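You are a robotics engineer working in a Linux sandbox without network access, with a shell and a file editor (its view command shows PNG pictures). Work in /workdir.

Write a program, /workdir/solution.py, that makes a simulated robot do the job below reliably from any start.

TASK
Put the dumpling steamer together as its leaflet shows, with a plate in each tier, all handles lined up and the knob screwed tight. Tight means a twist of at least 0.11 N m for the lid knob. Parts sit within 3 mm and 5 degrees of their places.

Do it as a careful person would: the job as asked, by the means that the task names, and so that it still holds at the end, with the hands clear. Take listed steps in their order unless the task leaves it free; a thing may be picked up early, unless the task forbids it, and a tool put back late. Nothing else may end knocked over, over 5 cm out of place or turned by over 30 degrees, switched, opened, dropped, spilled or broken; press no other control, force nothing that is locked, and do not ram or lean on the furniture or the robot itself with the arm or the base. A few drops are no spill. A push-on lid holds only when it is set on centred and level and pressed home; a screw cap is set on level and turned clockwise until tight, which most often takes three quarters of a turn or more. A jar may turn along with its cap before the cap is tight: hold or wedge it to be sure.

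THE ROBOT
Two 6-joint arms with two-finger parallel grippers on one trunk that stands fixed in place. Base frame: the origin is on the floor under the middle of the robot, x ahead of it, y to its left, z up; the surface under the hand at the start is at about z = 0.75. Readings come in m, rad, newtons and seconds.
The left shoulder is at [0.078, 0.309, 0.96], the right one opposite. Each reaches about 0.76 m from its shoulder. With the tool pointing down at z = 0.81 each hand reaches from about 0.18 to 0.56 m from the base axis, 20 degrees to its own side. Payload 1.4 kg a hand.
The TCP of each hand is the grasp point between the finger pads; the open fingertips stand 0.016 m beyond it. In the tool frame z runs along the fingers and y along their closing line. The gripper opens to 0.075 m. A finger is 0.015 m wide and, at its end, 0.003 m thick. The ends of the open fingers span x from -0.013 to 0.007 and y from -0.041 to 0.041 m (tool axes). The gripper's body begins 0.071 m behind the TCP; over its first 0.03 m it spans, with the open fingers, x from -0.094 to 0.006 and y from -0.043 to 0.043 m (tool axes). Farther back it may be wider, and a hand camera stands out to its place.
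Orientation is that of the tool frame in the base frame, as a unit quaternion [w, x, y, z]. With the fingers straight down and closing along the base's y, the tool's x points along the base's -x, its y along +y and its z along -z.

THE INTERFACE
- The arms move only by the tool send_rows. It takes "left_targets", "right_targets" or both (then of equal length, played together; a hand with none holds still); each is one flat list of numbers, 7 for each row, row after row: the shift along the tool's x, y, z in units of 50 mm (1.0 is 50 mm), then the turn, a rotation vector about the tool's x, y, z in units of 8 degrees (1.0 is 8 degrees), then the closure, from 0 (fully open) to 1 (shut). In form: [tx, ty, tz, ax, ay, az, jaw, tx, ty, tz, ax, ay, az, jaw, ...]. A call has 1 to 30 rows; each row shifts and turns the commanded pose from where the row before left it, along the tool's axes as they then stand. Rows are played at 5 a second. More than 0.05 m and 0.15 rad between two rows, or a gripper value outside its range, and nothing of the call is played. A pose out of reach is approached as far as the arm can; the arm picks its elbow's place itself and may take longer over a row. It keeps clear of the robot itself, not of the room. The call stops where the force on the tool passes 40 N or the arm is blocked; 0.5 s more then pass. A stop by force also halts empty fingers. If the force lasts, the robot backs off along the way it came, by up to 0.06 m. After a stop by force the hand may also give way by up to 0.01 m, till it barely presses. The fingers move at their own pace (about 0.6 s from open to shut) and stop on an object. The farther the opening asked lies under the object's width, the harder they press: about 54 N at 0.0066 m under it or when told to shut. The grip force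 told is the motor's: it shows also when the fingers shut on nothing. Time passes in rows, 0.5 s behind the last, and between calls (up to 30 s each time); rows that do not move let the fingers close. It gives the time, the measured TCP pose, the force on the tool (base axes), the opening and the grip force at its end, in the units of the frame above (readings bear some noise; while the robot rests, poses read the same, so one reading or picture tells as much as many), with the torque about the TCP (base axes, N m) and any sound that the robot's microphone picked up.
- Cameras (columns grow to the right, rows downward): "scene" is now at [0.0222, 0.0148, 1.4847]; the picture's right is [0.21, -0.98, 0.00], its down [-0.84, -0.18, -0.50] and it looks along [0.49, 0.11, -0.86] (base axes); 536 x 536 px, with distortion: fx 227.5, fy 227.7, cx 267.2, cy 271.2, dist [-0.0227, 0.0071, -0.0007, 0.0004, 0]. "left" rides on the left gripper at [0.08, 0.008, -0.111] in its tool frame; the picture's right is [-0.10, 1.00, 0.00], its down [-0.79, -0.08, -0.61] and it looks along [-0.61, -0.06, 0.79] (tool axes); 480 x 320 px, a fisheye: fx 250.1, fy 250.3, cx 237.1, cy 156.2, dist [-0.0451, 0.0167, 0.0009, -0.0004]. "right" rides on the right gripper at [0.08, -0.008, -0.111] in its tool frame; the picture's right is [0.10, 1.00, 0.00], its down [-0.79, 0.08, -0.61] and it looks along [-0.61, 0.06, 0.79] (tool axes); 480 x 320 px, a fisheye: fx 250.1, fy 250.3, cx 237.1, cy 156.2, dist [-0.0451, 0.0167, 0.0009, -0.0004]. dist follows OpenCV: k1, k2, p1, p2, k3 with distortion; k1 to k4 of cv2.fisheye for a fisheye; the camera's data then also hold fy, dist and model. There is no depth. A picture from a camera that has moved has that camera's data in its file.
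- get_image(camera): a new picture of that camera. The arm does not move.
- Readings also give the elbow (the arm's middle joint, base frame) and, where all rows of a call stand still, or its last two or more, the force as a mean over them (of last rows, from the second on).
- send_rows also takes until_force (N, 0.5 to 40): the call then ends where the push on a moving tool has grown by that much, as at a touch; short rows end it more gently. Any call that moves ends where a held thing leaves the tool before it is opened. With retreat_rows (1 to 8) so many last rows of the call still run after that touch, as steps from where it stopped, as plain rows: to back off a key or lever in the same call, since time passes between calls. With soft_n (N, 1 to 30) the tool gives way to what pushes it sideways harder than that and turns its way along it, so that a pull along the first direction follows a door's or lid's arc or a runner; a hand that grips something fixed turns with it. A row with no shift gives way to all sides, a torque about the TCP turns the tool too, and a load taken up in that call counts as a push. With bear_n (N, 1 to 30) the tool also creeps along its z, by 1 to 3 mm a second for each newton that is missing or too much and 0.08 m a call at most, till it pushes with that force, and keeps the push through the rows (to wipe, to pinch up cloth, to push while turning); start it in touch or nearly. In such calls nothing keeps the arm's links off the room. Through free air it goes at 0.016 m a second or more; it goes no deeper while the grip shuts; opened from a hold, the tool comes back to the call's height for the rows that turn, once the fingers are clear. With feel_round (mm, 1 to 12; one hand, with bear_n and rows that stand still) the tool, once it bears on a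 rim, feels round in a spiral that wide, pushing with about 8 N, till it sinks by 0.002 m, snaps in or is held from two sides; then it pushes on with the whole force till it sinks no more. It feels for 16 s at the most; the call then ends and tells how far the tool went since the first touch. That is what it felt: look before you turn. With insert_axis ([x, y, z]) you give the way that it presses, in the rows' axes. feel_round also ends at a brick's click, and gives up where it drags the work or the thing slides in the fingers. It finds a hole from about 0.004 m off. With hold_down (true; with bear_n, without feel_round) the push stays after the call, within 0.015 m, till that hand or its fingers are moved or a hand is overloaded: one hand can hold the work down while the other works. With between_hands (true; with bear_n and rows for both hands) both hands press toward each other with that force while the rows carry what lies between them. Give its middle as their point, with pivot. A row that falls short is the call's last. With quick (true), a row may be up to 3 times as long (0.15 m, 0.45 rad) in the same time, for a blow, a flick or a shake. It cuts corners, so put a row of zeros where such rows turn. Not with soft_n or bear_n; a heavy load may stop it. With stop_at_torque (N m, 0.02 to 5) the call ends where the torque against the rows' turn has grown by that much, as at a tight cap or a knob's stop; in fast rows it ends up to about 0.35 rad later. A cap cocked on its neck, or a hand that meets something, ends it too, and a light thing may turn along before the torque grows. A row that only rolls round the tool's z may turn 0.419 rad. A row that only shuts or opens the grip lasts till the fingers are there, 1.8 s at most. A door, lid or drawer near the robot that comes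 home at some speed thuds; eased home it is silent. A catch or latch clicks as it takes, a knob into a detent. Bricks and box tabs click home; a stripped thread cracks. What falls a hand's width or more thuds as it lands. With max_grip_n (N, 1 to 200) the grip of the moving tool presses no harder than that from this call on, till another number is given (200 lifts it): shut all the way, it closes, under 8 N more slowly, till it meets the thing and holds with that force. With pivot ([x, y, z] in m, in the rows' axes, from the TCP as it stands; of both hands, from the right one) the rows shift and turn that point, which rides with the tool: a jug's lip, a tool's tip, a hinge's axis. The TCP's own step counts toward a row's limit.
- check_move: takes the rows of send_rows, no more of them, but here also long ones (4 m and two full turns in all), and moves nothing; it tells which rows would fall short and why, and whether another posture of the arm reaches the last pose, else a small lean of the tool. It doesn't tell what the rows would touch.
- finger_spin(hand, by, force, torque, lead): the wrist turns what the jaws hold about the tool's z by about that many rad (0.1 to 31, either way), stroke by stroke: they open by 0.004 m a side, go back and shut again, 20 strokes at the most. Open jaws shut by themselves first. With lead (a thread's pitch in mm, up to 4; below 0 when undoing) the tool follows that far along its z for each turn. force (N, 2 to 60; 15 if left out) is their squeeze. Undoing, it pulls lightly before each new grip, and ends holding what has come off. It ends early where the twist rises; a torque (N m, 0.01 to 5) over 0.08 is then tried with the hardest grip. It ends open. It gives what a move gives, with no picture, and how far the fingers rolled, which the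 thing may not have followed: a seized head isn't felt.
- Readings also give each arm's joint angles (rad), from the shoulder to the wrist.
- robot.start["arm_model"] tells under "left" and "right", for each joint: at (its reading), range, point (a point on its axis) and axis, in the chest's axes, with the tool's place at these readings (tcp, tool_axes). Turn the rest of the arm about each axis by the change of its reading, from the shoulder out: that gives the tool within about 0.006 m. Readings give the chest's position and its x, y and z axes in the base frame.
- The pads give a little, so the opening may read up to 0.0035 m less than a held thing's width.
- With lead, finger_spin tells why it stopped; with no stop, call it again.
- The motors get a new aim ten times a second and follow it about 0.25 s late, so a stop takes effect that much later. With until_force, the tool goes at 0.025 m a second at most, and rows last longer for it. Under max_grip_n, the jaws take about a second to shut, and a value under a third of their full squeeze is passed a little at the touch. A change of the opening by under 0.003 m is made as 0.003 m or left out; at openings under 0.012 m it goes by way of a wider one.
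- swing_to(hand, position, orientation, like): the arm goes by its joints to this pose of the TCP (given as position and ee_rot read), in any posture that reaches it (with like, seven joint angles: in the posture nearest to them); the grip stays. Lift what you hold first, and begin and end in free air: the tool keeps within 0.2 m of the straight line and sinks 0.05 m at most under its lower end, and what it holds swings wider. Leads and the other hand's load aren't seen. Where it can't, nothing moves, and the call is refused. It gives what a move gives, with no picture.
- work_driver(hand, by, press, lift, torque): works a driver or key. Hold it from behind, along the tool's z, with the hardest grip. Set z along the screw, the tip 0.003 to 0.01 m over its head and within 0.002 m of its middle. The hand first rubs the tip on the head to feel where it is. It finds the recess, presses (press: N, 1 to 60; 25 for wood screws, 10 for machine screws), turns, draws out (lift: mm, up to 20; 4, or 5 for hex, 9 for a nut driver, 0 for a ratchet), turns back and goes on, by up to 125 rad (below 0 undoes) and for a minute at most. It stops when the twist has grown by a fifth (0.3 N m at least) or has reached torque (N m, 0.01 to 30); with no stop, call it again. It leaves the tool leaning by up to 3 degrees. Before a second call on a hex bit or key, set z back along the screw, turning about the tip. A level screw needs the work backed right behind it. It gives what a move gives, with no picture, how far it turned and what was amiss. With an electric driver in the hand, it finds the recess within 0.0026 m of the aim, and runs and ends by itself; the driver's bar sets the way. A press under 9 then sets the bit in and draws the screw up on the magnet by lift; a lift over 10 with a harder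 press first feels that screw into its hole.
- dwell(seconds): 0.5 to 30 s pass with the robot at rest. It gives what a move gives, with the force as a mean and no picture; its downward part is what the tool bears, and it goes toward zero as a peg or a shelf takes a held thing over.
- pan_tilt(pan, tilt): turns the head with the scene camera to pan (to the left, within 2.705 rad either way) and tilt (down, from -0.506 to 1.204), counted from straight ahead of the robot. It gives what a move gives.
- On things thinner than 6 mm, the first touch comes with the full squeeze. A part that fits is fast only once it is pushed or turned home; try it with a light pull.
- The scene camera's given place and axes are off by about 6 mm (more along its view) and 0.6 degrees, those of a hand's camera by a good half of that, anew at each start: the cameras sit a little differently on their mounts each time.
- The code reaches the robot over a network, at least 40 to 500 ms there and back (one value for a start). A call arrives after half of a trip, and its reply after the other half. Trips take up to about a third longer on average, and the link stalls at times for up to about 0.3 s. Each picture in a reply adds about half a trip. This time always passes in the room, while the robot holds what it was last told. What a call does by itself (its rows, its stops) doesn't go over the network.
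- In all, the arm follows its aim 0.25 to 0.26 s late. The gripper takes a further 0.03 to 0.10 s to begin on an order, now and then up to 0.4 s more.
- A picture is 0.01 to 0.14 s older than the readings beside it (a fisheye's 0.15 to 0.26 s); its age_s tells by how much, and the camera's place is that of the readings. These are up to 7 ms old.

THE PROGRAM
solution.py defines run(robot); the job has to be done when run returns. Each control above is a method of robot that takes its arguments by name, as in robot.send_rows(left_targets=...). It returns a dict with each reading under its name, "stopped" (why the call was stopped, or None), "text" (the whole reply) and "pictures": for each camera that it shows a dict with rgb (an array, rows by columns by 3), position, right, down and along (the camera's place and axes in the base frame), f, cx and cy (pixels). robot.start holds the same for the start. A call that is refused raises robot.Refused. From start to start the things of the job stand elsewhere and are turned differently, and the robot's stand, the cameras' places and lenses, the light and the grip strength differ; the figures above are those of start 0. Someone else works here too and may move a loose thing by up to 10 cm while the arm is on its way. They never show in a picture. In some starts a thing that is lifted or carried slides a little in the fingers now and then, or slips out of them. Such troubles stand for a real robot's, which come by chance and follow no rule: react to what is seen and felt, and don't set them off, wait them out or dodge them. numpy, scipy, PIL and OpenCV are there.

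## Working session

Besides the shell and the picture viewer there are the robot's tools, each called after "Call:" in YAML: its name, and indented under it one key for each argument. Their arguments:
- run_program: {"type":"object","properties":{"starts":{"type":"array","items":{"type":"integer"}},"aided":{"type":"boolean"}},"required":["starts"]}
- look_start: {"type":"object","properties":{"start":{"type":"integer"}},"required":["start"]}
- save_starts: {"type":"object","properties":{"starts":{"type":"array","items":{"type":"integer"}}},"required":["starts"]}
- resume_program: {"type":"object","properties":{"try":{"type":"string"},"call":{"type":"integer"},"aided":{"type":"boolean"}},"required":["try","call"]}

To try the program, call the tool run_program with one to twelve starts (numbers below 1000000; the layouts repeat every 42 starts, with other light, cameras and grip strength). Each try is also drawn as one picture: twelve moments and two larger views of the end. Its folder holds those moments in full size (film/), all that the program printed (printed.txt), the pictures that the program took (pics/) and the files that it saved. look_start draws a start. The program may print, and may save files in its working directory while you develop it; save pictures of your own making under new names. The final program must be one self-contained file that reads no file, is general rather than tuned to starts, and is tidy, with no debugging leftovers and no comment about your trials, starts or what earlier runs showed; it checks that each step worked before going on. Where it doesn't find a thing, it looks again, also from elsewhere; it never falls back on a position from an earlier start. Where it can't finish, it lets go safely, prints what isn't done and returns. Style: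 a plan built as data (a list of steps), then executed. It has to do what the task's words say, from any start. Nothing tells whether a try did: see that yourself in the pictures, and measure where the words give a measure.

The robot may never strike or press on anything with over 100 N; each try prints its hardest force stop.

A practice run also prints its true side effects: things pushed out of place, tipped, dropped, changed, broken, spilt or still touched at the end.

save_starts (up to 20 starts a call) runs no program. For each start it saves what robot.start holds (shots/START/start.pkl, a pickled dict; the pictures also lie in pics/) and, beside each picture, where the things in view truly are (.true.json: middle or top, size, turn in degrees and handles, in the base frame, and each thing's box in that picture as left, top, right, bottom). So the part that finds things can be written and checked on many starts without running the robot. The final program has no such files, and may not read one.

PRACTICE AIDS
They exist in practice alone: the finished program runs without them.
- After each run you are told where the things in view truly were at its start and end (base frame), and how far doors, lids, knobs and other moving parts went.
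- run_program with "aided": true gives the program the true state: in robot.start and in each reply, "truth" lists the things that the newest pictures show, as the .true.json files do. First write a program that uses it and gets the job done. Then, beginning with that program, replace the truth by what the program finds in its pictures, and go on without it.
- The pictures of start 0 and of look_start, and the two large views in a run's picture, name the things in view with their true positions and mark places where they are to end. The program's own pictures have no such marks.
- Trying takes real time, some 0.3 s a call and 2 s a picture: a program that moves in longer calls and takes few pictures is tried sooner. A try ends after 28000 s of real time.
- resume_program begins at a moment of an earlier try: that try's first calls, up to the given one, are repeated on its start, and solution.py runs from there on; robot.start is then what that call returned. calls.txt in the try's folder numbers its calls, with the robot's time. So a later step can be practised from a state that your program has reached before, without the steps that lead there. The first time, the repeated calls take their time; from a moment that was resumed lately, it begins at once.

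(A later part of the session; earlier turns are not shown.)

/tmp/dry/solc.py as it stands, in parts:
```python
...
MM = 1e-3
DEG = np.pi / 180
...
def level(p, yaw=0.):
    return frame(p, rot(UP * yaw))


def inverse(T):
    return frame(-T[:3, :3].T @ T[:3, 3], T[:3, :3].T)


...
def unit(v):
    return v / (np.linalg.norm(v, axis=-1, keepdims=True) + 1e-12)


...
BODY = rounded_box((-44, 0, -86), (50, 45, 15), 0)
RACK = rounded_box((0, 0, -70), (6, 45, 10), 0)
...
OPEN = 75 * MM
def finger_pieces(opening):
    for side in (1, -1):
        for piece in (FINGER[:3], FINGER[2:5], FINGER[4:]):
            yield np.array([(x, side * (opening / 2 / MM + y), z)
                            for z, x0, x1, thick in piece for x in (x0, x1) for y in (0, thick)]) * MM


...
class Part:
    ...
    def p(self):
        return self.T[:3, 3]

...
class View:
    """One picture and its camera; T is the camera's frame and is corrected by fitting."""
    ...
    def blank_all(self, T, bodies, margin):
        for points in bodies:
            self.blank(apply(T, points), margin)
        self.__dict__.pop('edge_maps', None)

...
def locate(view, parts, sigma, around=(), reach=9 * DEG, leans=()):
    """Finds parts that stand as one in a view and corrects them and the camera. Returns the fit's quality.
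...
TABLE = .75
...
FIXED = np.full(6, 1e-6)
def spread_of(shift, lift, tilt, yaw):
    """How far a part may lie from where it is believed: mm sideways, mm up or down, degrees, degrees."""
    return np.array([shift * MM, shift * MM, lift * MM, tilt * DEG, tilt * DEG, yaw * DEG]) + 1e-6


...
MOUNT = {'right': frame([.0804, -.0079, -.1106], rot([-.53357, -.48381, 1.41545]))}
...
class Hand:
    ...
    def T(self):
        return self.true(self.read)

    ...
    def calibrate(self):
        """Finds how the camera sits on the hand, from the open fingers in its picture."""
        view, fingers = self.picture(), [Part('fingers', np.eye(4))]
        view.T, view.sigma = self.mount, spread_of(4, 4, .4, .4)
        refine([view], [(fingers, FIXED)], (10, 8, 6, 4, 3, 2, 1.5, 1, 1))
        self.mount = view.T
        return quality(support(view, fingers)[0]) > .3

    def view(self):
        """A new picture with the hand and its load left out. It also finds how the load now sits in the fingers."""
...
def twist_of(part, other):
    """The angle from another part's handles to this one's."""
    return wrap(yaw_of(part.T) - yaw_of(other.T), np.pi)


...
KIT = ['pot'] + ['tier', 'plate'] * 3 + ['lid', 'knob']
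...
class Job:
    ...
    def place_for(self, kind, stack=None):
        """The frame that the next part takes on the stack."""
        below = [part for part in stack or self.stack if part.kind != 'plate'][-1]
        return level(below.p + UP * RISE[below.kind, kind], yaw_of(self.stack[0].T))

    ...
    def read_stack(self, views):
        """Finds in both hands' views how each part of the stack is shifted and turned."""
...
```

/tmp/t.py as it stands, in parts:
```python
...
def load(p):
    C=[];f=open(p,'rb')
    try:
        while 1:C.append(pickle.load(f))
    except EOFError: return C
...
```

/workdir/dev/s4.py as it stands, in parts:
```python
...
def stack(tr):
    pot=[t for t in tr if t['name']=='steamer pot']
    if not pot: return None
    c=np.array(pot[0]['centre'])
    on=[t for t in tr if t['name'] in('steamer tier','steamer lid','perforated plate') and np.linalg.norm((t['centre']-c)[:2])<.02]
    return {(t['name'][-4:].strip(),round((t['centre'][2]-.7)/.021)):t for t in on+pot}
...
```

Call:
run_program:
  starts: [200,211,222,233,244,255,266,277,288,299,310,321]

```text
start 200: the program ran to its end; ended at 1280 s after 655 calls; force stops 0; side effects: none; picture: runs/057_start200/film.png
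truly, at the start (base frame, m): steamer pot middle [0.425, 0.118, 0.785], turned -90.0 degrees; steamer tier middle [0.315, 0.34, 0.784], turned -62.0 degrees; perforated plate middle [0.285, -0.101, 0.77], turned 118.0 degrees; steamer tier middle [0.485, 0.34, 0.784], turned -62.0 degrees; perforated plate middle [0.475, -0.093, 0.77], turned 114.0 degrees; steamer tier middle [0.293, 0.586, 0.784], turned 28.0 degrees; perforated plate middle [0.44, -0.293, 0.77], turned 61.0 degrees; steamer lid middle [0.528, 0.585, 0.779], turned -85.0 degrees; lid knob middle [0.576, 0.105, 0.762], turned -56.0 degrees; plate board middle [0.405, -0.193, 0.754], turned -89.0 degrees; tier board middle [0.4, 0.435, 0.754], turned -90.0 degrees
truly, at the end (base frame, m): steamer pot middle [0.428, 0.119, 0.785], turned -90.0 degrees; steamer tier middle [0.429, 0.119, 0.878], turned -91.0 degrees; steamer tier middle [0.429, 0.118, 0.92], turned -90.0 degrees; steamer tier middle [0.428, 0.118, 0.836], turned 89.0 degrees; steamer lid middle [0.429, 0.119, 0.958], turned -89.0 degrees; lid knob middle [0.429, 0.119, 0.98], turned -99.0 degrees; plate board middle [0.405, -0.193, 0.754], turned -89.0 degrees; tier board middle [0.4, 0.435, 0.754], turned -90.0 degrees
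knob on the stud: the left camera does not find the knob where it is expected

start 211: the program ran to its end; ended at 1320 s after 772 calls; force stops 0; side effects: none; picture: runs/057_start211/film.png
truly, at the start (base frame, m): steamer pot middle [0.475, 0.068, 0.785], turned -90.0 degrees; steamer tier middle [0.365, 0.29, 0.784], turned -62.0 degrees; perforated plate middle [0.326, -0.149, 0.77], turned -15.0 degrees; steamer tier middle [0.535, 0.29, 0.784], turned -62.0 degrees; perforated plate middle [0.595, -0.145, 0.77], turned -106.0 degrees; steamer tier middle [0.365, 0.48, 0.784], turned -62.0 degrees; perforated plate middle [0.374, -0.366, 0.77], turned 133.0 degrees; steamer lid middle [0.535, 0.48, 0.78], turned -62.0 degrees; lid knob middle [0.57, -0.354, 0.77], turned -60.0 degrees; plate board middle [0.429, -0.244, 0.754], turned -91.0 degrees; tier board middle [0.45, 0.385, 0.754], turned -90.0 degrees
truly, at the end (base frame, m): steamer pot middle [0.477, 0.069, 0.785], turned -90.0 degrees; steamer tier middle [0.477, 0.069, 0.92], turned -90.0 degrees; steamer tier middle [0.478, 0.068, 0.836], turned -89.0 degrees; steamer tier middle [0.478, 0.068, 0.878], turned -89.0 degrees; steamer lid middle [0.478, 0.068, 0.958], turned -90.0 degrees; lid knob middle [0.478, 0.068, 0.98], turned -61.0 degrees; plate board middle [0.429, -0.244, 0.754], turned -91.0 degrees; tier board middle [0.45, 0.385, 0.754], turned -90.0 degrees
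plate in the third tier: the left camera does not find the plate where it is expected

start 222: the program ran to its end; ended at 1273 s after 662 calls; force stops 0; side effects: none; picture: runs/057_start222/film.png
truly, at the start (base frame, m): steamer pot middle [0.364, 0.104, 0.785], turned -87.0 degrees; steamer tier middle [0.265, 0.34, 0.784], turned -62.0 degrees; perforated plate middle [0.294, -0.123, 0.77], turned -88.0 degrees; steamer tier middle [0.435, 0.34, 0.784], turned -62.0 degrees; perforated plate middle [0.473, -0.088, 0.77], turned -91.0 degrees; steamer tier middle [0.278, 0.591, 0.784], turned -86.0 degrees; perforated plate middle [0.26, -0.303, 0.77], turned 86.0 degrees; steamer lid middle [0.473, 0.595, 0.779], turned -98.0 degrees; lid knob middle [0.397, -0.259, 0.77], turned 10.0 degrees; plate board middle [0.379, -0.202, 0.754], turned -88.0 degrees; tier board middle [0.35, 0.435, 0.754], turned -90.0 degrees
truly, at the end (base frame, m): steamer pot middle [0.366, 0.105, 0.785], turned -87.0 degrees; steamer tier middle [0.367, 0.104, 0.836], turned -86.0 degrees; steamer tier middle [0.366, 0.106, 0.92], turned -87.0 degrees; steamer tier middle [0.368, 0.105, 0.878], turned -86.0 degrees; steamer lid middle [0.365, 0.106, 0.958], turned -86.0 degrees; lid knob middle [0.365, 0.106, 0.98], turned 25.0 degrees; plate board middle [0.379, -0.202, 0.754], turned -88.0 degrees; tier board middle [0.35, 0.435, 0.754], turned -90.0 degrees

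start 233: the program ran to its end; ended at 1452 s after 722 calls; force stops 0; side effects: none; picture: runs/057_start233/film.png
truly, at the start (base frame, m): steamer pot middle [0.475, 0.168, 0.785], turned -90.0 degrees; steamer tier middle [0.365, 0.39, 0.784], turned -62.0 degrees; perforated plate middle [0.357, -0.03, 0.77], turned 149.0 degrees; steamer tier middle [0.535, 0.39, 0.784], turned -62.0 degrees; perforated plate middle [0.532, -0.043, 0.77], turned -90.0 degrees; steamer tier middle [0.365, 0.58, 0.784], turned -62.0 degrees; perforated plate middle [0.472, -0.246, 0.77], turned 173.0 degrees; steamer lid middle [0.535, 0.58, 0.78], turned -62.0 degrees; lid knob middle [0.612, 0.134, 0.762], turned 176.0 degrees; plate board middle [0.45, -0.125, 0.754], turned -90.0 degrees; tier board middle [0.45, 0.485, 0.754], turned -90.0 degrees
truly, at the end (base frame, m): steamer pot middle [0.482, 0.174, 0.785], turned -90.0 degrees; steamer tier middle [0.485, 0.173, 0.878], turned -90.0 degrees; steamer tier middle [0.483, 0.173, 0.92], turned -90.0 degrees; steamer tier middle [0.483, 0.172, 0.836], turned -89.0 degrees; steamer lid middle [0.484, 0.173, 0.958], turned -90.0 degrees; lid knob middle [0.484, 0.173, 0.98], turned 174.0 degrees; plate board middle [0.45, -0.125, 0.754], turned -90.0 degrees; tier board middle [0.45, 0.485, 0.754], turned -90.0 degrees
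first tier on the pot: the left hand stopped in row 5 (left hand): the held thing left the tool; the commanded pose is now the measured one

start 244: the program ran to its end; ended at 1455 s after 799 calls; force stops 0; side effects: none; picture: runs/057_start244/film.png
truly, at the start (base frame, m): steamer pot middle [0.421, 0.163, 0.785], turned -89.0 degrees; steamer tier middle [0.315, 0.39, 0.784], turned -62.0 degrees; perforated plate middle [0.272, -0.031, 0.77], turned 80.0 degrees; steamer tier middle [0.485, 0.39, 0.784], turned -62.0 degrees; perforated plate middle [0.543, -0.117, 0.77], turned 62.0 degrees; steamer tier middle [0.315, 0.58, 0.784], turned -62.0 degrees; perforated plate middle [0.264, -0.24, 0.77], turned -35.0 degrees; steamer lid middle [0.547, 0.605, 0.78], turned 2.0 degrees; lid knob middle [0.424, -0.329, 0.762], turned -10.0 degrees; tier board middle [0.4, 0.485, 0.754], turned -90.0 degrees; plate board middle [0.392, -0.122, 0.754], turned -91.0 degrees
truly, at the end (base frame, m): steamer pot middle [0.424, 0.164, 0.785], turned -90.0 degrees; steamer tier middle [0.424, 0.164, 0.92], turned -87.0 degrees; steamer tier middle [0.425, 0.163, 0.878], turned -92.0 degrees; steamer tier middle [0.425, 0.163, 0.836], turned -91.0 degrees; steamer lid middle [0.424, 0.163, 0.958], turned -90.0 degrees; lid knob middle [0.424, 0.163, 0.98], turned -89.0 degrees; tier board middle [0.402, 0.486, 0.754], turned -90.0 degrees; plate board middle [0.392, -0.122, 0.754], turned -91.0 degrees
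knob on the stud: the right hand stopped in row 6 (right hand): the held thing left the tool; the commanded pose is now the measured one

start 255: the program ran to its end; ended at 1417 s after 692 calls; force stops 0; side effects: none; picture: runs/057_start255/film.png
truly, at the start (base frame, m): steamer pot middle [0.475, 0.168, 0.785], turned -90.0 degrees; steamer tier middle [0.365, 0.39, 0.784], turned -62.0 degrees; perforated plate middle [0.345, -0.12, 0.77], turned 81.0 degrees; steamer tier middle [0.535, 0.39, 0.784], turned -62.0 degrees; perforated plate middle [0.605, -0.027, 0.77], turned -172.0 degrees; steamer tier middle [0.365, 0.58, 0.784], turned -62.0 degrees; perforated plate middle [0.448, -0.299, 0.77], turned 78.0 degrees; steamer lid middle [0.535, 0.58, 0.78], turned -62.0 degrees; lid knob middle [0.316, -0.237, 0.77], turned 140.0 degrees; plate board middle [0.449, -0.13, 0.754], turned -90.0 degrees; tier board middle [0.45, 0.485, 0.754], turned -90.0 degrees
truly, at the end (base frame, m): steamer pot middle [0.484, 0.169, 0.785], turned -89.0 degrees; steamer tier middle [0.485, 0.17, 0.878], turned -91.0 degrees; steamer tier middle [0.484, 0.168, 0.92], turned -89.0 degrees; steamer tier middle [0.485, 0.17, 0.836], turned -90.0 degrees; steamer lid middle [0.486, 0.169, 0.958], turned -90.0 degrees; lid knob middle [0.486, 0.169, 0.98], turned 150.0 degrees; plate board middle [0.449, -0.13, 0.754], turned -90.0 degrees; tier board middle [0.45, 0.485, 0.754], turned -90.0 degrees

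start 266: the program ran to its end; ended at 1685 s after 744 calls; force stops 0; side effects: none; picture: runs/057_start266/film.png
truly, at the start (base frame, m): steamer pot middle [0.414, 0.103, 0.785], turned -90.0 degrees; steamer tier middle [0.315, 0.34, 0.784], turned -62.0 degrees; perforated plate middle [0.313, -0.109, 0.77], turned -91.0 degrees; steamer tier middle [0.485, 0.34, 0.784], turned -62.0 degrees; perforated plate middle [0.549, -0.096, 0.77], turned -177.0 degrees; steamer tier middle [0.297, 0.599, 0.784], turned 116.0 degrees; perforated plate middle [0.257, -0.324, 0.77], turned 14.0 degrees; steamer lid middle [0.554, 0.594, 0.778], turned -129.0 degrees; lid knob middle [0.401, -0.257, 0.77], turned -62.0 degrees; tier board middle [0.4, 0.435, 0.754], turned -90.0 degrees; plate board middle [0.393, -0.193, 0.754], turned -91.0 degrees
truly, at the end (base frame, m): steamer pot middle [0.422, 0.107, 0.785], turned -97.0 degrees; steamer tier middle [0.424, 0.107, 0.878], turned -98.0 degrees; steamer tier middle [0.423, 0.106, 0.92], turned -95.0 degrees; steamer tier middle [0.423, 0.106, 0.836], turned 82.0 degrees; steamer lid middle [0.424, 0.106, 0.958], turned 84.0 degrees; lid knob middle [0.424, 0.106, 0.98], turned -73.0 degrees; plate board middle [0.393, -0.193, 0.754], turned -91.0 degrees; tier board middle [0.4, 0.435, 0.754], turned -90.0 degrees
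screw the knob tight: the left hand stopped in row 7 (right hand): the held thing left the tool; the commanded pose is now the measured one

start 277: the program ran to its end; ended at 1191 s after 662 calls; force stops 0; side effects: none; picture: runs/057_start277/film.png
truly, at the start (base frame, m): steamer pot middle [0.41, 0.099, 0.785], turned -92.0 degrees; steamer tier middle [0.315, 0.34, 0.784], turned -62.0 degrees; perforated plate middle [0.354, -0.115, 0.77], turned -2.0 degrees; steamer tier middle [0.55, 0.32, 0.784], turned 10.0 degrees; perforated plate middle [0.56, -0.097, 0.77], turned -162.0 degrees; steamer tier middle [0.331, 0.613, 0.784], turned 174.0 degrees; perforated plate middle [0.407, -0.373, 0.769], turned 164.0 degrees; steamer lid middle [0.547, 0.587, 0.778], turned 90.0 degrees; lid knob middle [0.522, -0.23, 0.77], turned -4.0 degrees; tier board middle [0.4, 0.435, 0.754], turned -90.0 degrees; plate board middle [0.407, -0.198, 0.754], turned -89.0 degrees
truly, at the end (base frame, m): steamer pot middle [0.413, 0.099, 0.785], turned -91.0 degrees; steamer tier middle [0.415, 0.098, 0.878], turned -91.0 degrees; steamer tier middle [0.414, 0.098, 0.836], turned -91.0 degrees; steamer tier middle [0.413, 0.098, 0.92], turned 89.0 degrees; steamer lid middle [0.413, 0.1, 0.958], turned 89.0 degrees; lid knob middle [0.413, 0.1, 0.98], turned -13.0 degrees; plate board middle [0.407, -0.198, 0.754], turned -89.0 degrees; tier board middle [0.4, 0.435, 0.754], turned -90.0 degrees
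plate in the first tier: there is no room to take the plate

start 288: the program ran to its end; ended at 1795 s after 865 calls; force stops 0; side effects: none; picture: runs/057_start288/film.png
truly, at the start (base frame, m): steamer pot middle [0.525, 0.168, 0.785], turned -90.0 degrees; steamer tier middle [0.415, 0.39, 0.784], turned -62.0 degrees; perforated plate middle [0.43, -0.034, 0.77], turned 75.0 degrees; steamer tier middle [0.585, 0.39, 0.784], turned -62.0 degrees; perforated plate middle [0.655, -0.054, 0.77], turned -47.0 degrees; steamer tier middle [0.415, 0.58, 0.784], turned -62.0 degrees; perforated plate middle [0.363, -0.231, 0.77], turned 17.0 degrees; steamer lid middle [0.585, 0.58, 0.78], turned -62.0 degrees; lid knob middle [0.505, -0.223, 0.77], turned -102.0 degrees; plate board middle [0.494, -0.127, 0.754], turned -96.0 degrees; tier board middle [0.5, 0.485, 0.754], turned -90.0 degrees
truly, at the end (base frame, m): steamer pot middle [0.532, 0.17, 0.785], turned -91.0 degrees; steamer tier middle [0.534, 0.169, 0.878], turned -92.0 degrees; steamer tier middle [0.532, 0.168, 0.92], turned -90.0 degrees; steamer tier middle [0.533, 0.169, 0.836], turned -92.0 degrees; steamer lid middle [0.533, 0.168, 0.958], turned -91.0 degrees; lid knob middle [0.533, 0.168, 0.98], turned -104.0 degrees; plate board middle [0.494, -0.127, 0.754], turned -96.0 degrees; tier board middle [0.5, 0.485, 0.754], turned -90.0 degrees
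plate in the first tier: the plate does not sit in its place

start 299: the program ran to its end; ended at 1444 s after 640 calls; force stops 0; side effects: none; picture: runs/057_start299/film.png
truly, at the start (base frame, m): steamer pot middle [0.476, 0.114, 0.785], turned -96.0 degrees; steamer tier middle [0.4, 0.349, 0.784], turned -57.0 degrees; perforated plate middle [0.374, -0.113, 0.77], turned -88.0 degrees; steamer tier middle [0.569, 0.365, 0.784], turned -57.0 degrees; perforated plate middle [0.573, -0.091, 0.77], turned -113.0 degrees; steamer tier middle [0.382, 0.538, 0.784], turned -57.0 degrees; perforated plate middle [0.358, -0.363, 0.77], turned 27.0 degrees; steamer lid middle [0.552, 0.554, 0.78], turned -57.0 degrees; lid knob middle [0.567, -0.234, 0.77], turned -169.0 degrees; plate board middle [0.459, -0.192, 0.754], turned -88.0 degrees; tier board middle [0.476, 0.452, 0.754], turned -85.0 degrees
truly, at the end (base frame, m): steamer pot middle [0.479, 0.115, 0.785], turned -97.0 degrees; steamer tier middle [0.48, 0.114, 0.836], turned -97.0 degrees; steamer tier middle [0.481, 0.115, 0.878], turned -96.0 degrees; steamer tier middle [0.482, 0.114, 0.92], turned -98.0 degrees; steamer lid middle [0.483, 0.115, 0.958], turned -99.0 degrees; lid knob middle [0.483, 0.115, 0.98], turned 178.0 degrees; plate board middle [0.459, -0.192, 0.754], turned -88.0 degrees; tier board middle [0.476, 0.452, 0.754], turned -85.0 degrees

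start 310: the program ran to its end; ended at 1760 s after 838 calls; force stops 0; side effects: none; picture: runs/057_start310/film.png
truly, at the start (base frame, m): steamer pot middle [0.475, 0.168, 0.785], turned -90.0 degrees; steamer tier middle [0.365, 0.39, 0.784], turned -62.0 degrees; perforated plate middle [0.403, -0.085, 0.77], turned -113.0 degrees; steamer tier middle [0.535, 0.39, 0.784], turned -62.0 degrees; perforated plate middle [0.606, -0.031, 0.77], turned -14.0 degrees; steamer tier middle [0.365, 0.58, 0.784], turned -62.0 degrees; perforated plate middle [0.383, -0.298, 0.769], turned 171.0 degrees; steamer lid middle [0.535, 0.58, 0.78], turned -62.0 degrees; lid knob middle [0.603, -0.208, 0.77], turned -69.0 degrees; tier board middle [0.45, 0.485, 0.754], turned -90.0 degrees; plate board middle [0.45, -0.12, 0.754], turned -85.0 degrees
truly, at the end (base frame, m): steamer pot middle [0.479, 0.17, 0.785], turned -90.0 degrees; steamer tier middle [0.48, 0.169, 0.836], turned -90.0 degrees; steamer tier middle [0.48, 0.168, 0.92], turned -91.0 degrees; steamer tier middle [0.481, 0.169, 0.878], turned -90.0 degrees; steamer lid middle [0.479, 0.169, 0.958], turned -90.0 degrees; lid knob middle [0.479, 0.169, 0.98], turned -66.0 degrees; plate board middle [0.45, -0.12, 0.754], turned -85.0 degrees; tier board middle [0.45, 0.485, 0.754], turned -90.0 degrees
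second tier: the left hand stopped in row 5 (left hand): the held thing left the tool; the commanded pose is now the measured one

start 321: the program ran to its end; ended at 1250 s after 653 calls; force stops 0; side effects: none; picture: runs/057_start321/film.png
truly, at the start (base frame, m): steamer pot middle [0.362, 0.091, 0.785], turned -93.0 degrees; steamer tier middle [0.236, 0.345, 0.784], turned 88.0 degrees; perforated plate middle [0.255, -0.128, 0.77], turned -86.0 degrees; steamer tier middle [0.436, 0.34, 0.784], turned -62.0 degrees; perforated plate middle [0.445, -0.121, 0.77], turned -82.0 degrees; steamer tier middle [0.235, 0.572, 0.784], turned -85.0 degrees; perforated plate middle [0.228, -0.329, 0.77], turned -53.0 degrees; steamer lid middle [0.429, 0.572, 0.78], turned -92.0 degrees; lid knob middle [0.387, -0.359, 0.77], turned 98.0 degrees; plate board middle [0.342, -0.204, 0.754], turned -86.0 degrees
truly, at the end (base frame, m): steamer pot middle [0.362, 0.091, 0.785], turned -93.0 degrees; steamer tier middle [0.362, 0.09, 0.836], turned 87.0 degrees; steamer tier middle [0.363, 0.09, 0.92], turned -94.0 degrees; steamer tier middle [0.362, 0.091, 0.878], turned -93.0 degrees; steamer lid middle [0.362, 0.092, 0.958], turned -93.0 degrees; lid knob middle [0.362, 0.092, 0.98], turned 117.0 degrees; plate board middle [0.342, -0.204, 0.754], turned -86.0 degrees; tier board middle [0.351, 0.435, 0.754], turned -90.0 degrees
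```

```bash
cd /workdir; ls runs/057_start299 runs/057_start299/film; cat src/k_handles.py src/j_stack.py; tail -12 runs/057_start299/calls.txt | cut -c1-220; tail -8 runs/057_start244/calls.txt | cut -c1-220
```

```text
runs/057_start299:
calls.txt
film
film.png
pics
printed.txt
solution.py

runs/057_start299/film:
00_0s.png
01_36s.png
02_90s.png
03_151s.png
04_236s.png
05_357s.png
06_519s.png
07_634s.png
08_778s.png
09_952s.png
10_1180s.png
11_1444s.png
    # ------------------------------------------------------------ lining up the parts by their handles

    def surround(self):
        """Brings both hands where their cameras see the whole stack, from two sides."""
        pot, more = self.stack[0], np.arange(-20, 21, 10) * DEG
        for hand in sorted(self.hands.values(), key=lambda hand: apart(hand.T, pot.T)):
            outs = right_side(pot) - {'right': 20, 'left': 110}[hand.side] * DEG - more
            frames = np.array([tool(pot.p + heading(out) * .19 + UP * .28, out + np.pi, 35 * DEG) for out in outs])
            self.stand_by(hand, frames[np.argmin(strain(hand.side, frames) + np.abs(more))])
        return self.hands.values()

    def read_stack(self, views):
        """Finds in both hands' views how each part of the stack is shifted and turned."""
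        pot, *upper = self.handled
        for part in self.handled:
            part.T = best_turn(views, part, [other for other in self.handled if other is not part])
        heights = [part.p[2] for part in self.stack]
        groups = [([pot], spread_of(0, 0, 0, 3))]
        groups += [([part] + self.stack[len(KIT) - 1:] * (part.kind == 'lid'), spread_of(3, 3, .1, 5)) for part in upper]
        for spreads in ((3, 2, 1.5), (1.5, 1, 1)):
            refine(views, groups, spreads)
        for hand, view in zip(self.hands.values(), views):
            hand.trust(view)
        for part, z in zip(self.stack, heights):
            part.T = level([*part.p[:2], z], yaw_of(part.T))

    def lean_from(self, part, views):
        """How far a part and all that rests on it lean against the parts below."""
        count, cameras = self.stack.index(part), [view.T for view in views]
        upper = [Part(riding.kind, riding.T) for riding in self.stack[count:]]
        refine(views, [(self.stack[:count], FIXED), (upper, spread_of(5, 6, 8, 4))], (4, 3, 2, 1.5, 1, 1))
        for view, T in zip(views, cameras):
            view.T = T
        return tilt_of(upper[0].T)

    def inspect(self):
        """Checks that the stack is seated, and measures it. From afar the fit puts the upper parts a little too far away."""
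        views = [self.look(hand, self.stack, reach=9 * DEG) for hand in self.surround()]
        if max(self.lean_from(part, views) for part in self.handled[1:]) > 3 * DEG:
            raise Trouble('a part rides on the rim below it')
        self.read_stack(views)
        nearer = unit(sum(view.T[:3, 3] - self.stack[0].p for view in views) * [1, 1, 0])
        for part in self.stack[1:]:
            part.T = shifted(part.T, .6 * MM * nearer)

    def hold(self, part, opening=0):
        """Closes the right hand's fingers round a part's handle. With the top tier's handle they also take the lid's."""
        hand = self.hands['right']
        self.travel(hand, handle_grip(part, .05))
        self.look(hand, self.stack)
        hand.reach(handle_grip(part, .028), 2 * MM)
        hand.move([handle_grip(part, .012), handle_grip(part)], **SLOW, until_force=20)
        for _ in range(3):
            self.look(hand, self.stack, reach=0)
            if miss(hand.T, handle_grip(part)) < 1.3 * MM:
                break
            hand.reach(handle_grip(part), 1 * MM)
        hand.set_jaws(opening, 40)
        if abs(hand.width - HANDLE) > 4.5 * MM:
            raise Trouble(f'the right hand has missed the handle of the {part.kind}')
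        return hand

    def unhold(self):
        hand = self.hands['right']
        hand.set_jaws(OPEN)
        hand.move([hand.T @ frame(UP * -.05)], step=.01)

    def align(self, part, other):
        """Brings a part, with all that rests on it, into line with another one."""
        hand = self.hold(part)
        for _ in range(4):
            shift, turn = (other.p - part.p) * [1, 1, 0], UP * -twist_of(part, other)
            if np.linalg.norm(shift) < .7 * MM and abs(turn[2]) < 1 * DEG:
                break
            hand.move([shifted(turned(hand.true(hand.aim), turn, part.p), shift)], step=2 * MM, turn=1.5 * DEG, onward=True, until_force=30)
            for riding in self.stack[self.stack.index(part):][::-1]:
                riding.T = shifted(turned(riding.T, turn, part.p), shift)
            self.read_stack([self.look(each, self.stack, reach=0) for each in self.hands.values()])
            x, y, _ = hand.T[:3, 3] - part.p
            part.T = level(part.p, np.arctan2(y, x))
        self.unhold()

    def line_up(self, turn=2 * DEG, play=np.inf):
        """Aligns the parts whose handles are more than `turn` off the pot's, or that are more than `play` off its middle."""
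        for slack in np.linspace(0, 1, 9):
            self.inspect()
            pot, *upper = self.handled
            wrong = [(part, pot) for part in upper
                     if abs(twist_of(part, pot)) > turn + 1.5 * slack * DEG or apart(part.T, pot.T) > play + slack * MM]
            if not wrong:
                return
            if upper[-1].kind == 'lid' and abs(twist_of(*upper[-2:])) > 5 * DEG:
                wrong = [upper[:-3:-1]]
            self.align(*wrong[0])
        raise Trouble('the parts do not line up')
    # ------------------------------------------------------------ stacking

    def centre(self, hand, play):
        """Centres what the hand holds, and the parts under it, over the pot; `play` is how far it can shift each way.

        It feels for the ends of that play, which give a little. Each shorter swing then leaves one more part in the middle."""
        middle, axes = hand.T[:3, 3], np.eye(3)[:2]
        for axis in [*axes] * 2:
            aim, ends = hand.true(hand.aim), []
            for sign in (1, -1):
                hand.move([shifted(aim, axis * (axis @ (middle - aim[:3, 3]) + sign * (1.7 * play + 5 * MM)))], step=3 * MM, onward=True)
                ends.append(hand.T[:3, 3])
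            middle = middle + 1.6 * axis * (axis @ (np.mean(ends, 0) - middle))
            for k, far in enumerate(np.arange(play - PLAY, -PLAY / 2, -PLAY)):
                hand.creep(middle + (-1) ** k * (1.2 * far + 1 * MM) * axis)
            hand.creep(middle)
        for part in self.stack:
            part.T = shifted(part.T, (self.stack[0].p - part.p) * [1, 1, 0])

    def fit_in(self, hand, goal):
        """Dips the load's low edge into the rim, draws it against the wall, and lets the rest of it follow."""
        kind = hand.load.kind
        seat, dip, back = SEAT[kind], DIP[kind], 6 * MM

        def at(lean, back, up):
            low = goal[:3, :3] @ low_side(kind, hand.grip)
            return shifted(goal @ leaning(kind, hand.grip, lean), up * UP - back * low) @ hand.grip

        self.travel(hand, at(1, back, seat + .035))
        self.look(hand, self.stack, reach=9 * DEG)
        for _ in range(4):
            hand.reach(at(1, back, seat + .008), 1.2 * MM)
            self.look(hand, self.stack)
            if miss(hand.T, at(1, back, seat + .008)) < 1.8 * MM and gap(hand.T, at(1, back, 0))[1] < 2 * DEG:
                break
        inside, gently = max(seat - dip - 6 * MM, 0), dict(step=2.5 * MM, turn=1 * DEG, until_force=30)
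        hand.move([at(1, back, seat - dip)], **gently)
        hand.reach(at(1, back, seat - dip), 2 * MM, 1)
        hand.move([at(1, -5 * MM, seat - dip), at(0, -4 * MM, inside)], onward=True, **gently)
        if inside:
            if hand.load.p[2] > goal[2, 3] + inside + 6 * MM:
                return False
            hand.move([at(0, -1 * MM, inside * .7), at(0, 0, 6 * MM)], onward=True, **gently)
            if hand.load.p[2] > goal[2, 3] + 14 * MM:
                return False
            self.centre(hand, PLAY * len(self.handled) + .5 * MM)
            hand.move([shifted(hand.true(hand.aim), UP * (goal[2, 3] - hand.load.p[2]))], onward=True, **gently)
            return True
        hand.move([at(0, -1 * MM, -2 * MM), at(0, 0, -5 * MM)], onward=True, **gently)
        sunk = hand.load.p[2] < goal[2, 3] + 4 * MM
        hand.move([at(0, 0, -2 * MM)], onward=True, **gently)
        return sunk

    def accept(self, part, hand=None):
        """Looks whether a part sits in its place or rides aslant on the rim. If it sits, it counts to the stack."""
        hands = self.surround() if part.kind != 'plate' else [hand or self.go_to_look(part.middle, .22, self.stack + [part])]
        if not all(hands):
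            return False
        views = [self.look(hand, self.stack + [part], reach=9 * DEG) for hand in hands]
        cameras, place, fits = [view.T for view in views], level(self.place_for(part.kind)[:3, 3], yaw_of(part.T)), []
        for T in [place, part.T] + [shifted(turned(place, lean, place[:3, 3]), UP * 5 * MM) for lean in ring(8 * DEG, 0, 6)]:
            for body, start in zip([part, *views], [T, *cameras]):
                body.T = start
            refine(views, [(self.stack, FIXED), ([part], spread_of(3, 3, 3, 4))], (4, 3, 2, 1.5, 1, 1))
            found = sum(support(view, self.stack + [part]) for view in views)
            fits.append((quality(found.sum(0)) + .03 * (T is place), found[-1], part.T))
        _, own, part.T = max(fits, key=lambda fit: fit[0])
        if not is_seen(own):
            part.T = best_turn(views, part, self.stack, 90 * DEG)
            if not is_seen(sum(support(view, [part], self.stack, 1.5)[0] for view in views)):
                raise Trouble(f'the {part.kind} is not seen on the stack')
            return False
        if self.misfit(part) > (1.8 if part.kind == 'plate' else 1):
            return False
        part.T = level(place[:3, 3], yaw_of(part.T))
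        self.loose.remove(part)
        self.stack.append(part)
        self.lifted = None
        return True

    def misfit(self, part):
        """How far a part lies from its place on the stack; above 1 it is more than play and the cameras' errors explain."""
        T = inverse(self.place_for(part.kind)) @ part.T
        twist = abs(twist_of(part, self.stack[0])) if part.shape.handle_z else 0
        return max(np.linalg.norm(T[:3, 3]) / (7 * MM), tilt_of(T) / (4.5 * DEG), twist / (20 * DEG))

    def add(self, kind):
        parts = self.find(kind)
        try:
            if self.on_stack(parts[0]) and self.accept(parts[0]):
                return
        except Trouble:
            self.forget(parts[0])
            raise
        hand, goal = self.fetch(parts)
        part = hand.load
        for _ in range(3):
            if self.fit_in(hand, goal):
                break
            hand.move([shifted(hand.true(hand.aim), UP * (SEAT[kind] + .025))], step=.008, onward=True)
        else:
            raise Trouble(f'the {kind} does not go into its place')
        self.release(hand)
        if not self.accept(part, hand):
            raise Trouble(f'the {kind} does not sit in its place')
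629 1412.4 s send_rows
630 1413.7 s send_rows
631 1417.0 s send_rows
632 1419.8 s send_rows
633 1420.3 s get_image
634 1422.5 s get_image
635 1429.8 s send_rows
636 1432.0 s send_rows
637 1433.1 s send_rows
638 1435.4 s send_rows
639 1439.9 s send_rows
640 1443.8 s send_rows
792 1435.2 s get_image
793 1436.8 s get_image
794 1443.4 s send_rows
795 1445.2 s send_rows
796 1445.9 s send_rows
797 1447.7 s send_rows
798 1451.7 s send_rows
799 1455.1 s send_rows
```

View /workdir/runs/057_start299/film.png

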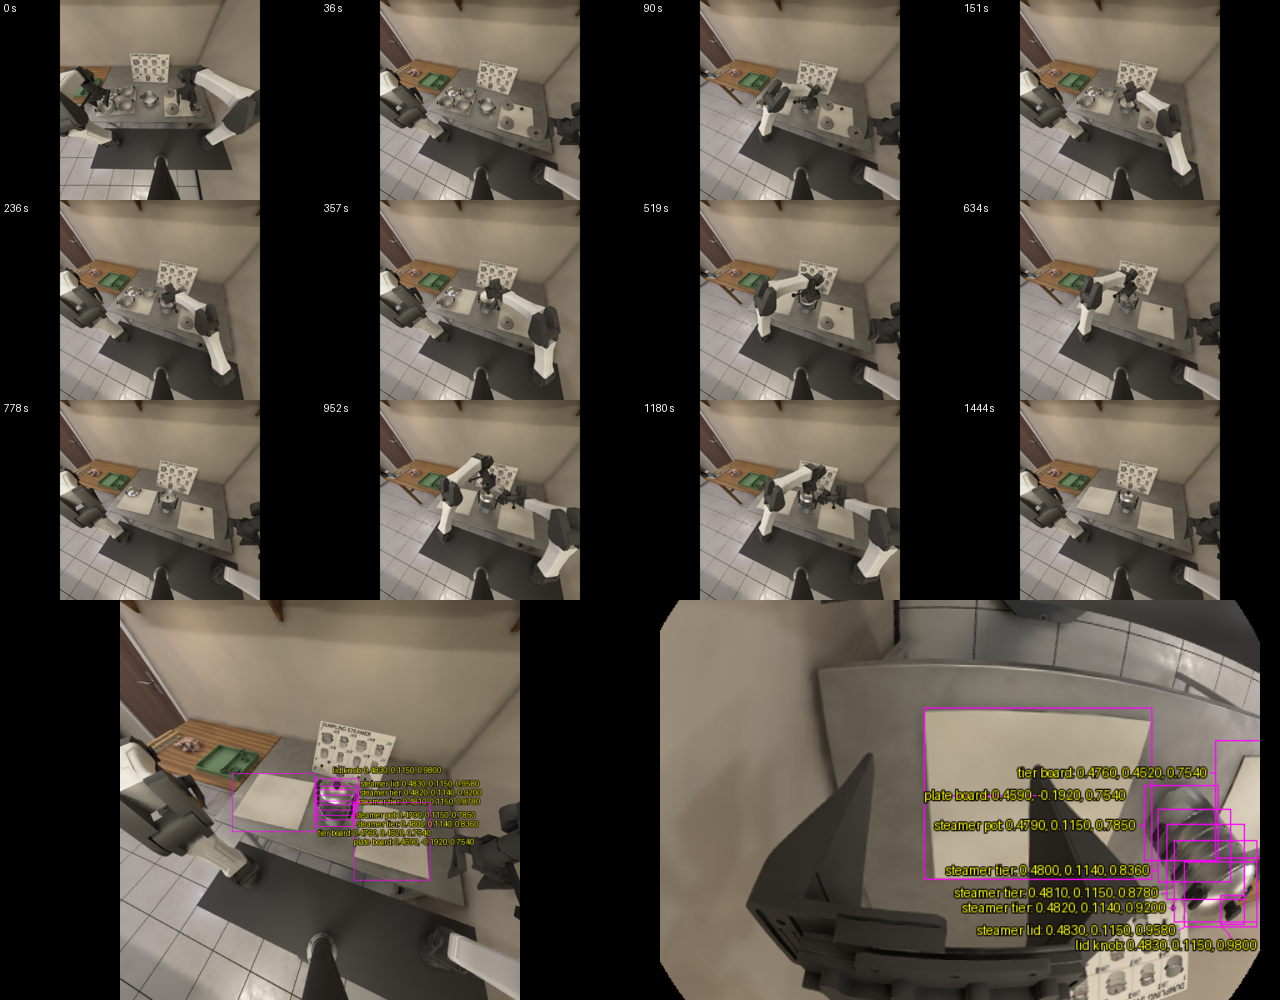

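```bash
cd /workdir && cp solution.py /tmp/dry/solc.py && cd /tmp/dry && cat > fin.py <<'E'
import json,cv2,glob,os,numpy as np,sys
from solc import *
np.set_printoptions(precision=1,suppress=True,linewidth=200)
TR={200:[(428,119,-90),(428,118,89),(429,119,-91),(429,118,-90),(429,119,-89)],
211:[(477,69,-90),(478,68,-89),(478,68,-89),(477,69,-90),(478,68,-90)],
222:[(366,105,-87),(367,104,-86),(368,105,-86),(366,106,-87),(365,106,-86)],
233:[(482,174,-90),(483,172,-89),(485,173,-90),(483,173,-90),(484,173,-90)],
244:[(424,164,-90),(425,163,-91),(425,163,-92),(424,164,-87),(424,163,-90)],
255:[(484,169,-89),(485,170,-90),(485,170,-91),(484,168,-89),(486,169,-90)],
266:[(422,107,-97),(423,106,82),(424,107,-98),(423,106,-95),(424,106,84)],
277:[(413,99,-91),(414,98,-91),(415,98,-91),(413,98,89),(413,100,89)],
288:[(532,170,-91),(533,169,-92),(534,169,-92),(532,168,-90),(533,168,-91)],
299:[(479,115,-97),(480,114,-97),(481,115,-96),(482,114,-98),(483,115,-99)],
310:[(479,170,-90),(480,169,-90),(481,169,-90),(480,168,-91),(479,169,-90)],
321:[(362,91,-93),(362,90,87),(362,91,-93),(363,90,-94),(362,92,-93)]}
def pic(f):
    d=json.load(open(f[:-4]+'.json')); d['rgb']=cv2.imread(f)[...,::-1].copy(); return d
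import pickle
st=pickle.load(open('/workdir/shots/7/start.pkl','rb'))
def one(s):
    tr=np.array(TR[s],float)
    d=f'/workdir/runs/057_start{s}/pics/'
    key=lambda f:int(os.path.basename(f).split('_')[0])
    class R: start=st
    job=Job(R); job.stack=[Part('pot',level([*tr[0,:2]*MM,TABLE],tr[0,2]*DEG))]; job.loose=[]
    for k in KIT[1:]: job.stack.append(Part(k,job.place_for(k)))
    views=[];names=[]
    for side,hand in job.hands.items():
        fs=sorted(glob.glob(d+f'*_{side}.png'),key=key); names.append(os.path.basename(fs[-1]))
        hand.picture=lambda:View(pic(fs[1])); hand.calibrate()
        v=View(pic(fs[-1])); T=v.T@inverse(MOUNT[side]); v.T=T@hand.mount
        v.blank_all(T,(*finger_pieces(OPEN),BODY,RACK),2); v.pivot,v.sigma=inverse(hand.mount)[:3,3],spread_of(7,5,2,2)
        locate(v,job.stack,FIXED,(),9*DEG); q=locate(v,job.stack,FIXED,(),9*DEG); views.append(v); names.append(round(q,2))
        hand.trust=lambda v:None
    job.read_stack(views)
    nearer = unit(sum(view.T[:3, 3] - job.stack[0].p for view in views) * [1, 1, 0])
    pot,*up=job.handled
    m=np.array([[*((p.p-pot.p)/MM+.6*nearer)[:2],twist_of(p,pot)/DEG] for p in up])
    t=tr[1:]-tr[0]; t[:,2]=(t[:,2]+90)%180-90
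    return s,names,m,t,nearer
if __name__=='__main__':
    from multiprocessing import Pool
    res=Pool(4).map(one,list(TR))
    for s,n,m,t,ne in res: print(s,n,ne,'\n  meas',m.ravel(),'\n  true',t.ravel())
    e=np.array([m-t for _,_,m,t,_ in res]); print(e.mean(0),e.std(0))
E
OMP_NUM_THREADS=1 python fin.py; ls /workdir/runs/057_start299/pics | wc -l
```

```text
200 ['701_left.png', np.float64(0.55), '702_right.png', np.float64(0.47)] [-0.9 -0.4  0. ] 
  meas [ 0.4 -1.7 -0.8  0.5 -1.2 -1.1  0.5 -2.3 -0.1 -0.4 -1.1  0.9] 
  true [ 0. -1. -1.  1.  0. -1.  1. -1.  0.  1.  0.  1.]
211 ['823_left.png', np.float64(0.59), '824_right.png', np.float64(0.46)] [-0.9 -0.4  0. ] 
  meas [ 0.5 -1.1  0.8  0.5 -1.   1.6 -0.1 -0.3 -0.6 -0.1 -0.5 -0.4] 
  true [ 1. -1.  1.  1. -1.  1.  0.  0.  0.  1. -1.  0.]
222 ['710_left.png', np.float64(0.48), '711_right.png', np.float64(0.47)] [-0.9 -0.5  0. ] 
  meas [ 0.8 -1.   0.4  1.5 -0.4  0.6  0.1 -0.1 -0.  -1.2  0.7  1. ] 
  true [ 1. -1.  1.  2.  0.  1.  0.  1.  0. -1.  1.  1.]
233 ['773_left.png', np.float64(0.51), '774_right.png', np.float64(0.38)] [-0.9 -0.4  0. ] 
  meas [ 0.3 -1.2  0.4  2.1 -1.  -0.3  0.3 -0.1 -0.4 -0.5 -0.2  0.3] 
  true [ 1. -2.  1.  3. -1.  0.  1. -1.  0.  2. -1.  0.]
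244 ['849_left.png', np.float64(0.57), '850_right.png', np.float64(0.51)] [-0.9 -0.5  0. ] 
  meas [ 0.5 -1.1 -1.1  0.8 -0.8 -1.9 -0.1 -0.4  2.2 -0.4 -0.9 -0.2] 
  true [ 1. -1. -1.  1. -1. -2.  0.  0.  3.  0. -1.  0.]
255 ['740_left.png', np.float64(0.54), '741_right.png', np.float64(0.54)] [-0.9 -0.5  0. ] 
  meas [ 0.9  1.3 -0.9  1.4  0.4 -2.   0.2 -0.1 -0.5  1.1  1.1 -0.9] 
  true [ 1.  1. -1.  1.  1. -2.  0. -1.  0.  2.  0. -1.]
266 ['800_left.png', np.float64(0.57), '801_right.png', np.float64(0.48)] [-0.9 -0.3  0. ] 
  meas [ 0.1 -1.  -1.1  0.8 -1.1 -0.6  0.2 -1.4  1.8  0.7 -1.1  1.2] 
  true [ 1. -1. -1.  2.  0. -1.  1. -1.  2.  2. -1.  1.]
277 ['708_left.png', np.float64(0.52), '709_right.png', np.float64(0.47)] [-0.9 -0.4  0. ] 
  meas [ 0.9 -1.7  0.4  1.8 -2.5  0.1  0.5 -3.   0.1  0.7 -0.6  0.8] 
  true [ 1. -1.  0.  2. -1.  0.  0. -1.  0.  0.  1.  0.]
288 ['918_left.png', np.float64(0.55), '919_right.png', np.float64(0.42)] [-0.9 -0.3  0. ] 
  meas [ 1.3 -0.8 -0.5  1.8 -0.8 -0.4  0.7 -1.   0.3  1.1 -1.   0.6] 
  true [ 1. -1. -1.  2. -1. -1.  0. -2.  1.  1. -2.  0.]
299 ['690_left.png', np.float64(0.6), '691_right.png', np.float64(0.4)] [-0.9 -0.3  0. ] 
  meas [-0.4 -1.2 -0.1  0.6 -1.1  0.9  0.6 -1.5 -1.2  0.4 -0.4 -1.5] 
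  true [ 1. -1.  0.  2.  0.  1.  3. -1. -1.  4.  0. -2.]
310 ['892_left.png', np.float64(0.59), '893_right.png', np.float64(0.46)] [-0.9 -0.4  0. ] 
  meas [ 0.7 -1.  -0.1  1.6 -1.4 -0.3  0.9 -1.5 -0.7 -0.6  0.1  0.2] 
  true [ 1. -1.  0.  2. -1.  0.  1. -2. -1.  0. -1.  0.]
321 ['700_left.png', np.float64(0.59), '701_right.png', np.float64(0.47)] [-0.9 -0.4  0. ] 
  meas [-0.4 -1.3  0.9 -0.  -0.6  0.7  0.8 -1.3 -0.9  0.3  0.  -0.3] 
  true [ 0. -1.  0.  0.  0.  0.  1. -1. -1.  0.  1.  0.]
[[-0.4 -0.1  0. ]
 [-0.5 -0.5  0.1]
 [-0.3 -0.2 -0.2]
 [-0.9 -0.   0.1]] [[0.5 0.4 0.4]
 [0.5 0.6 0.4]
 [0.8 0.9 0.3]
 [1.2 0.9 0.3]]
244
```

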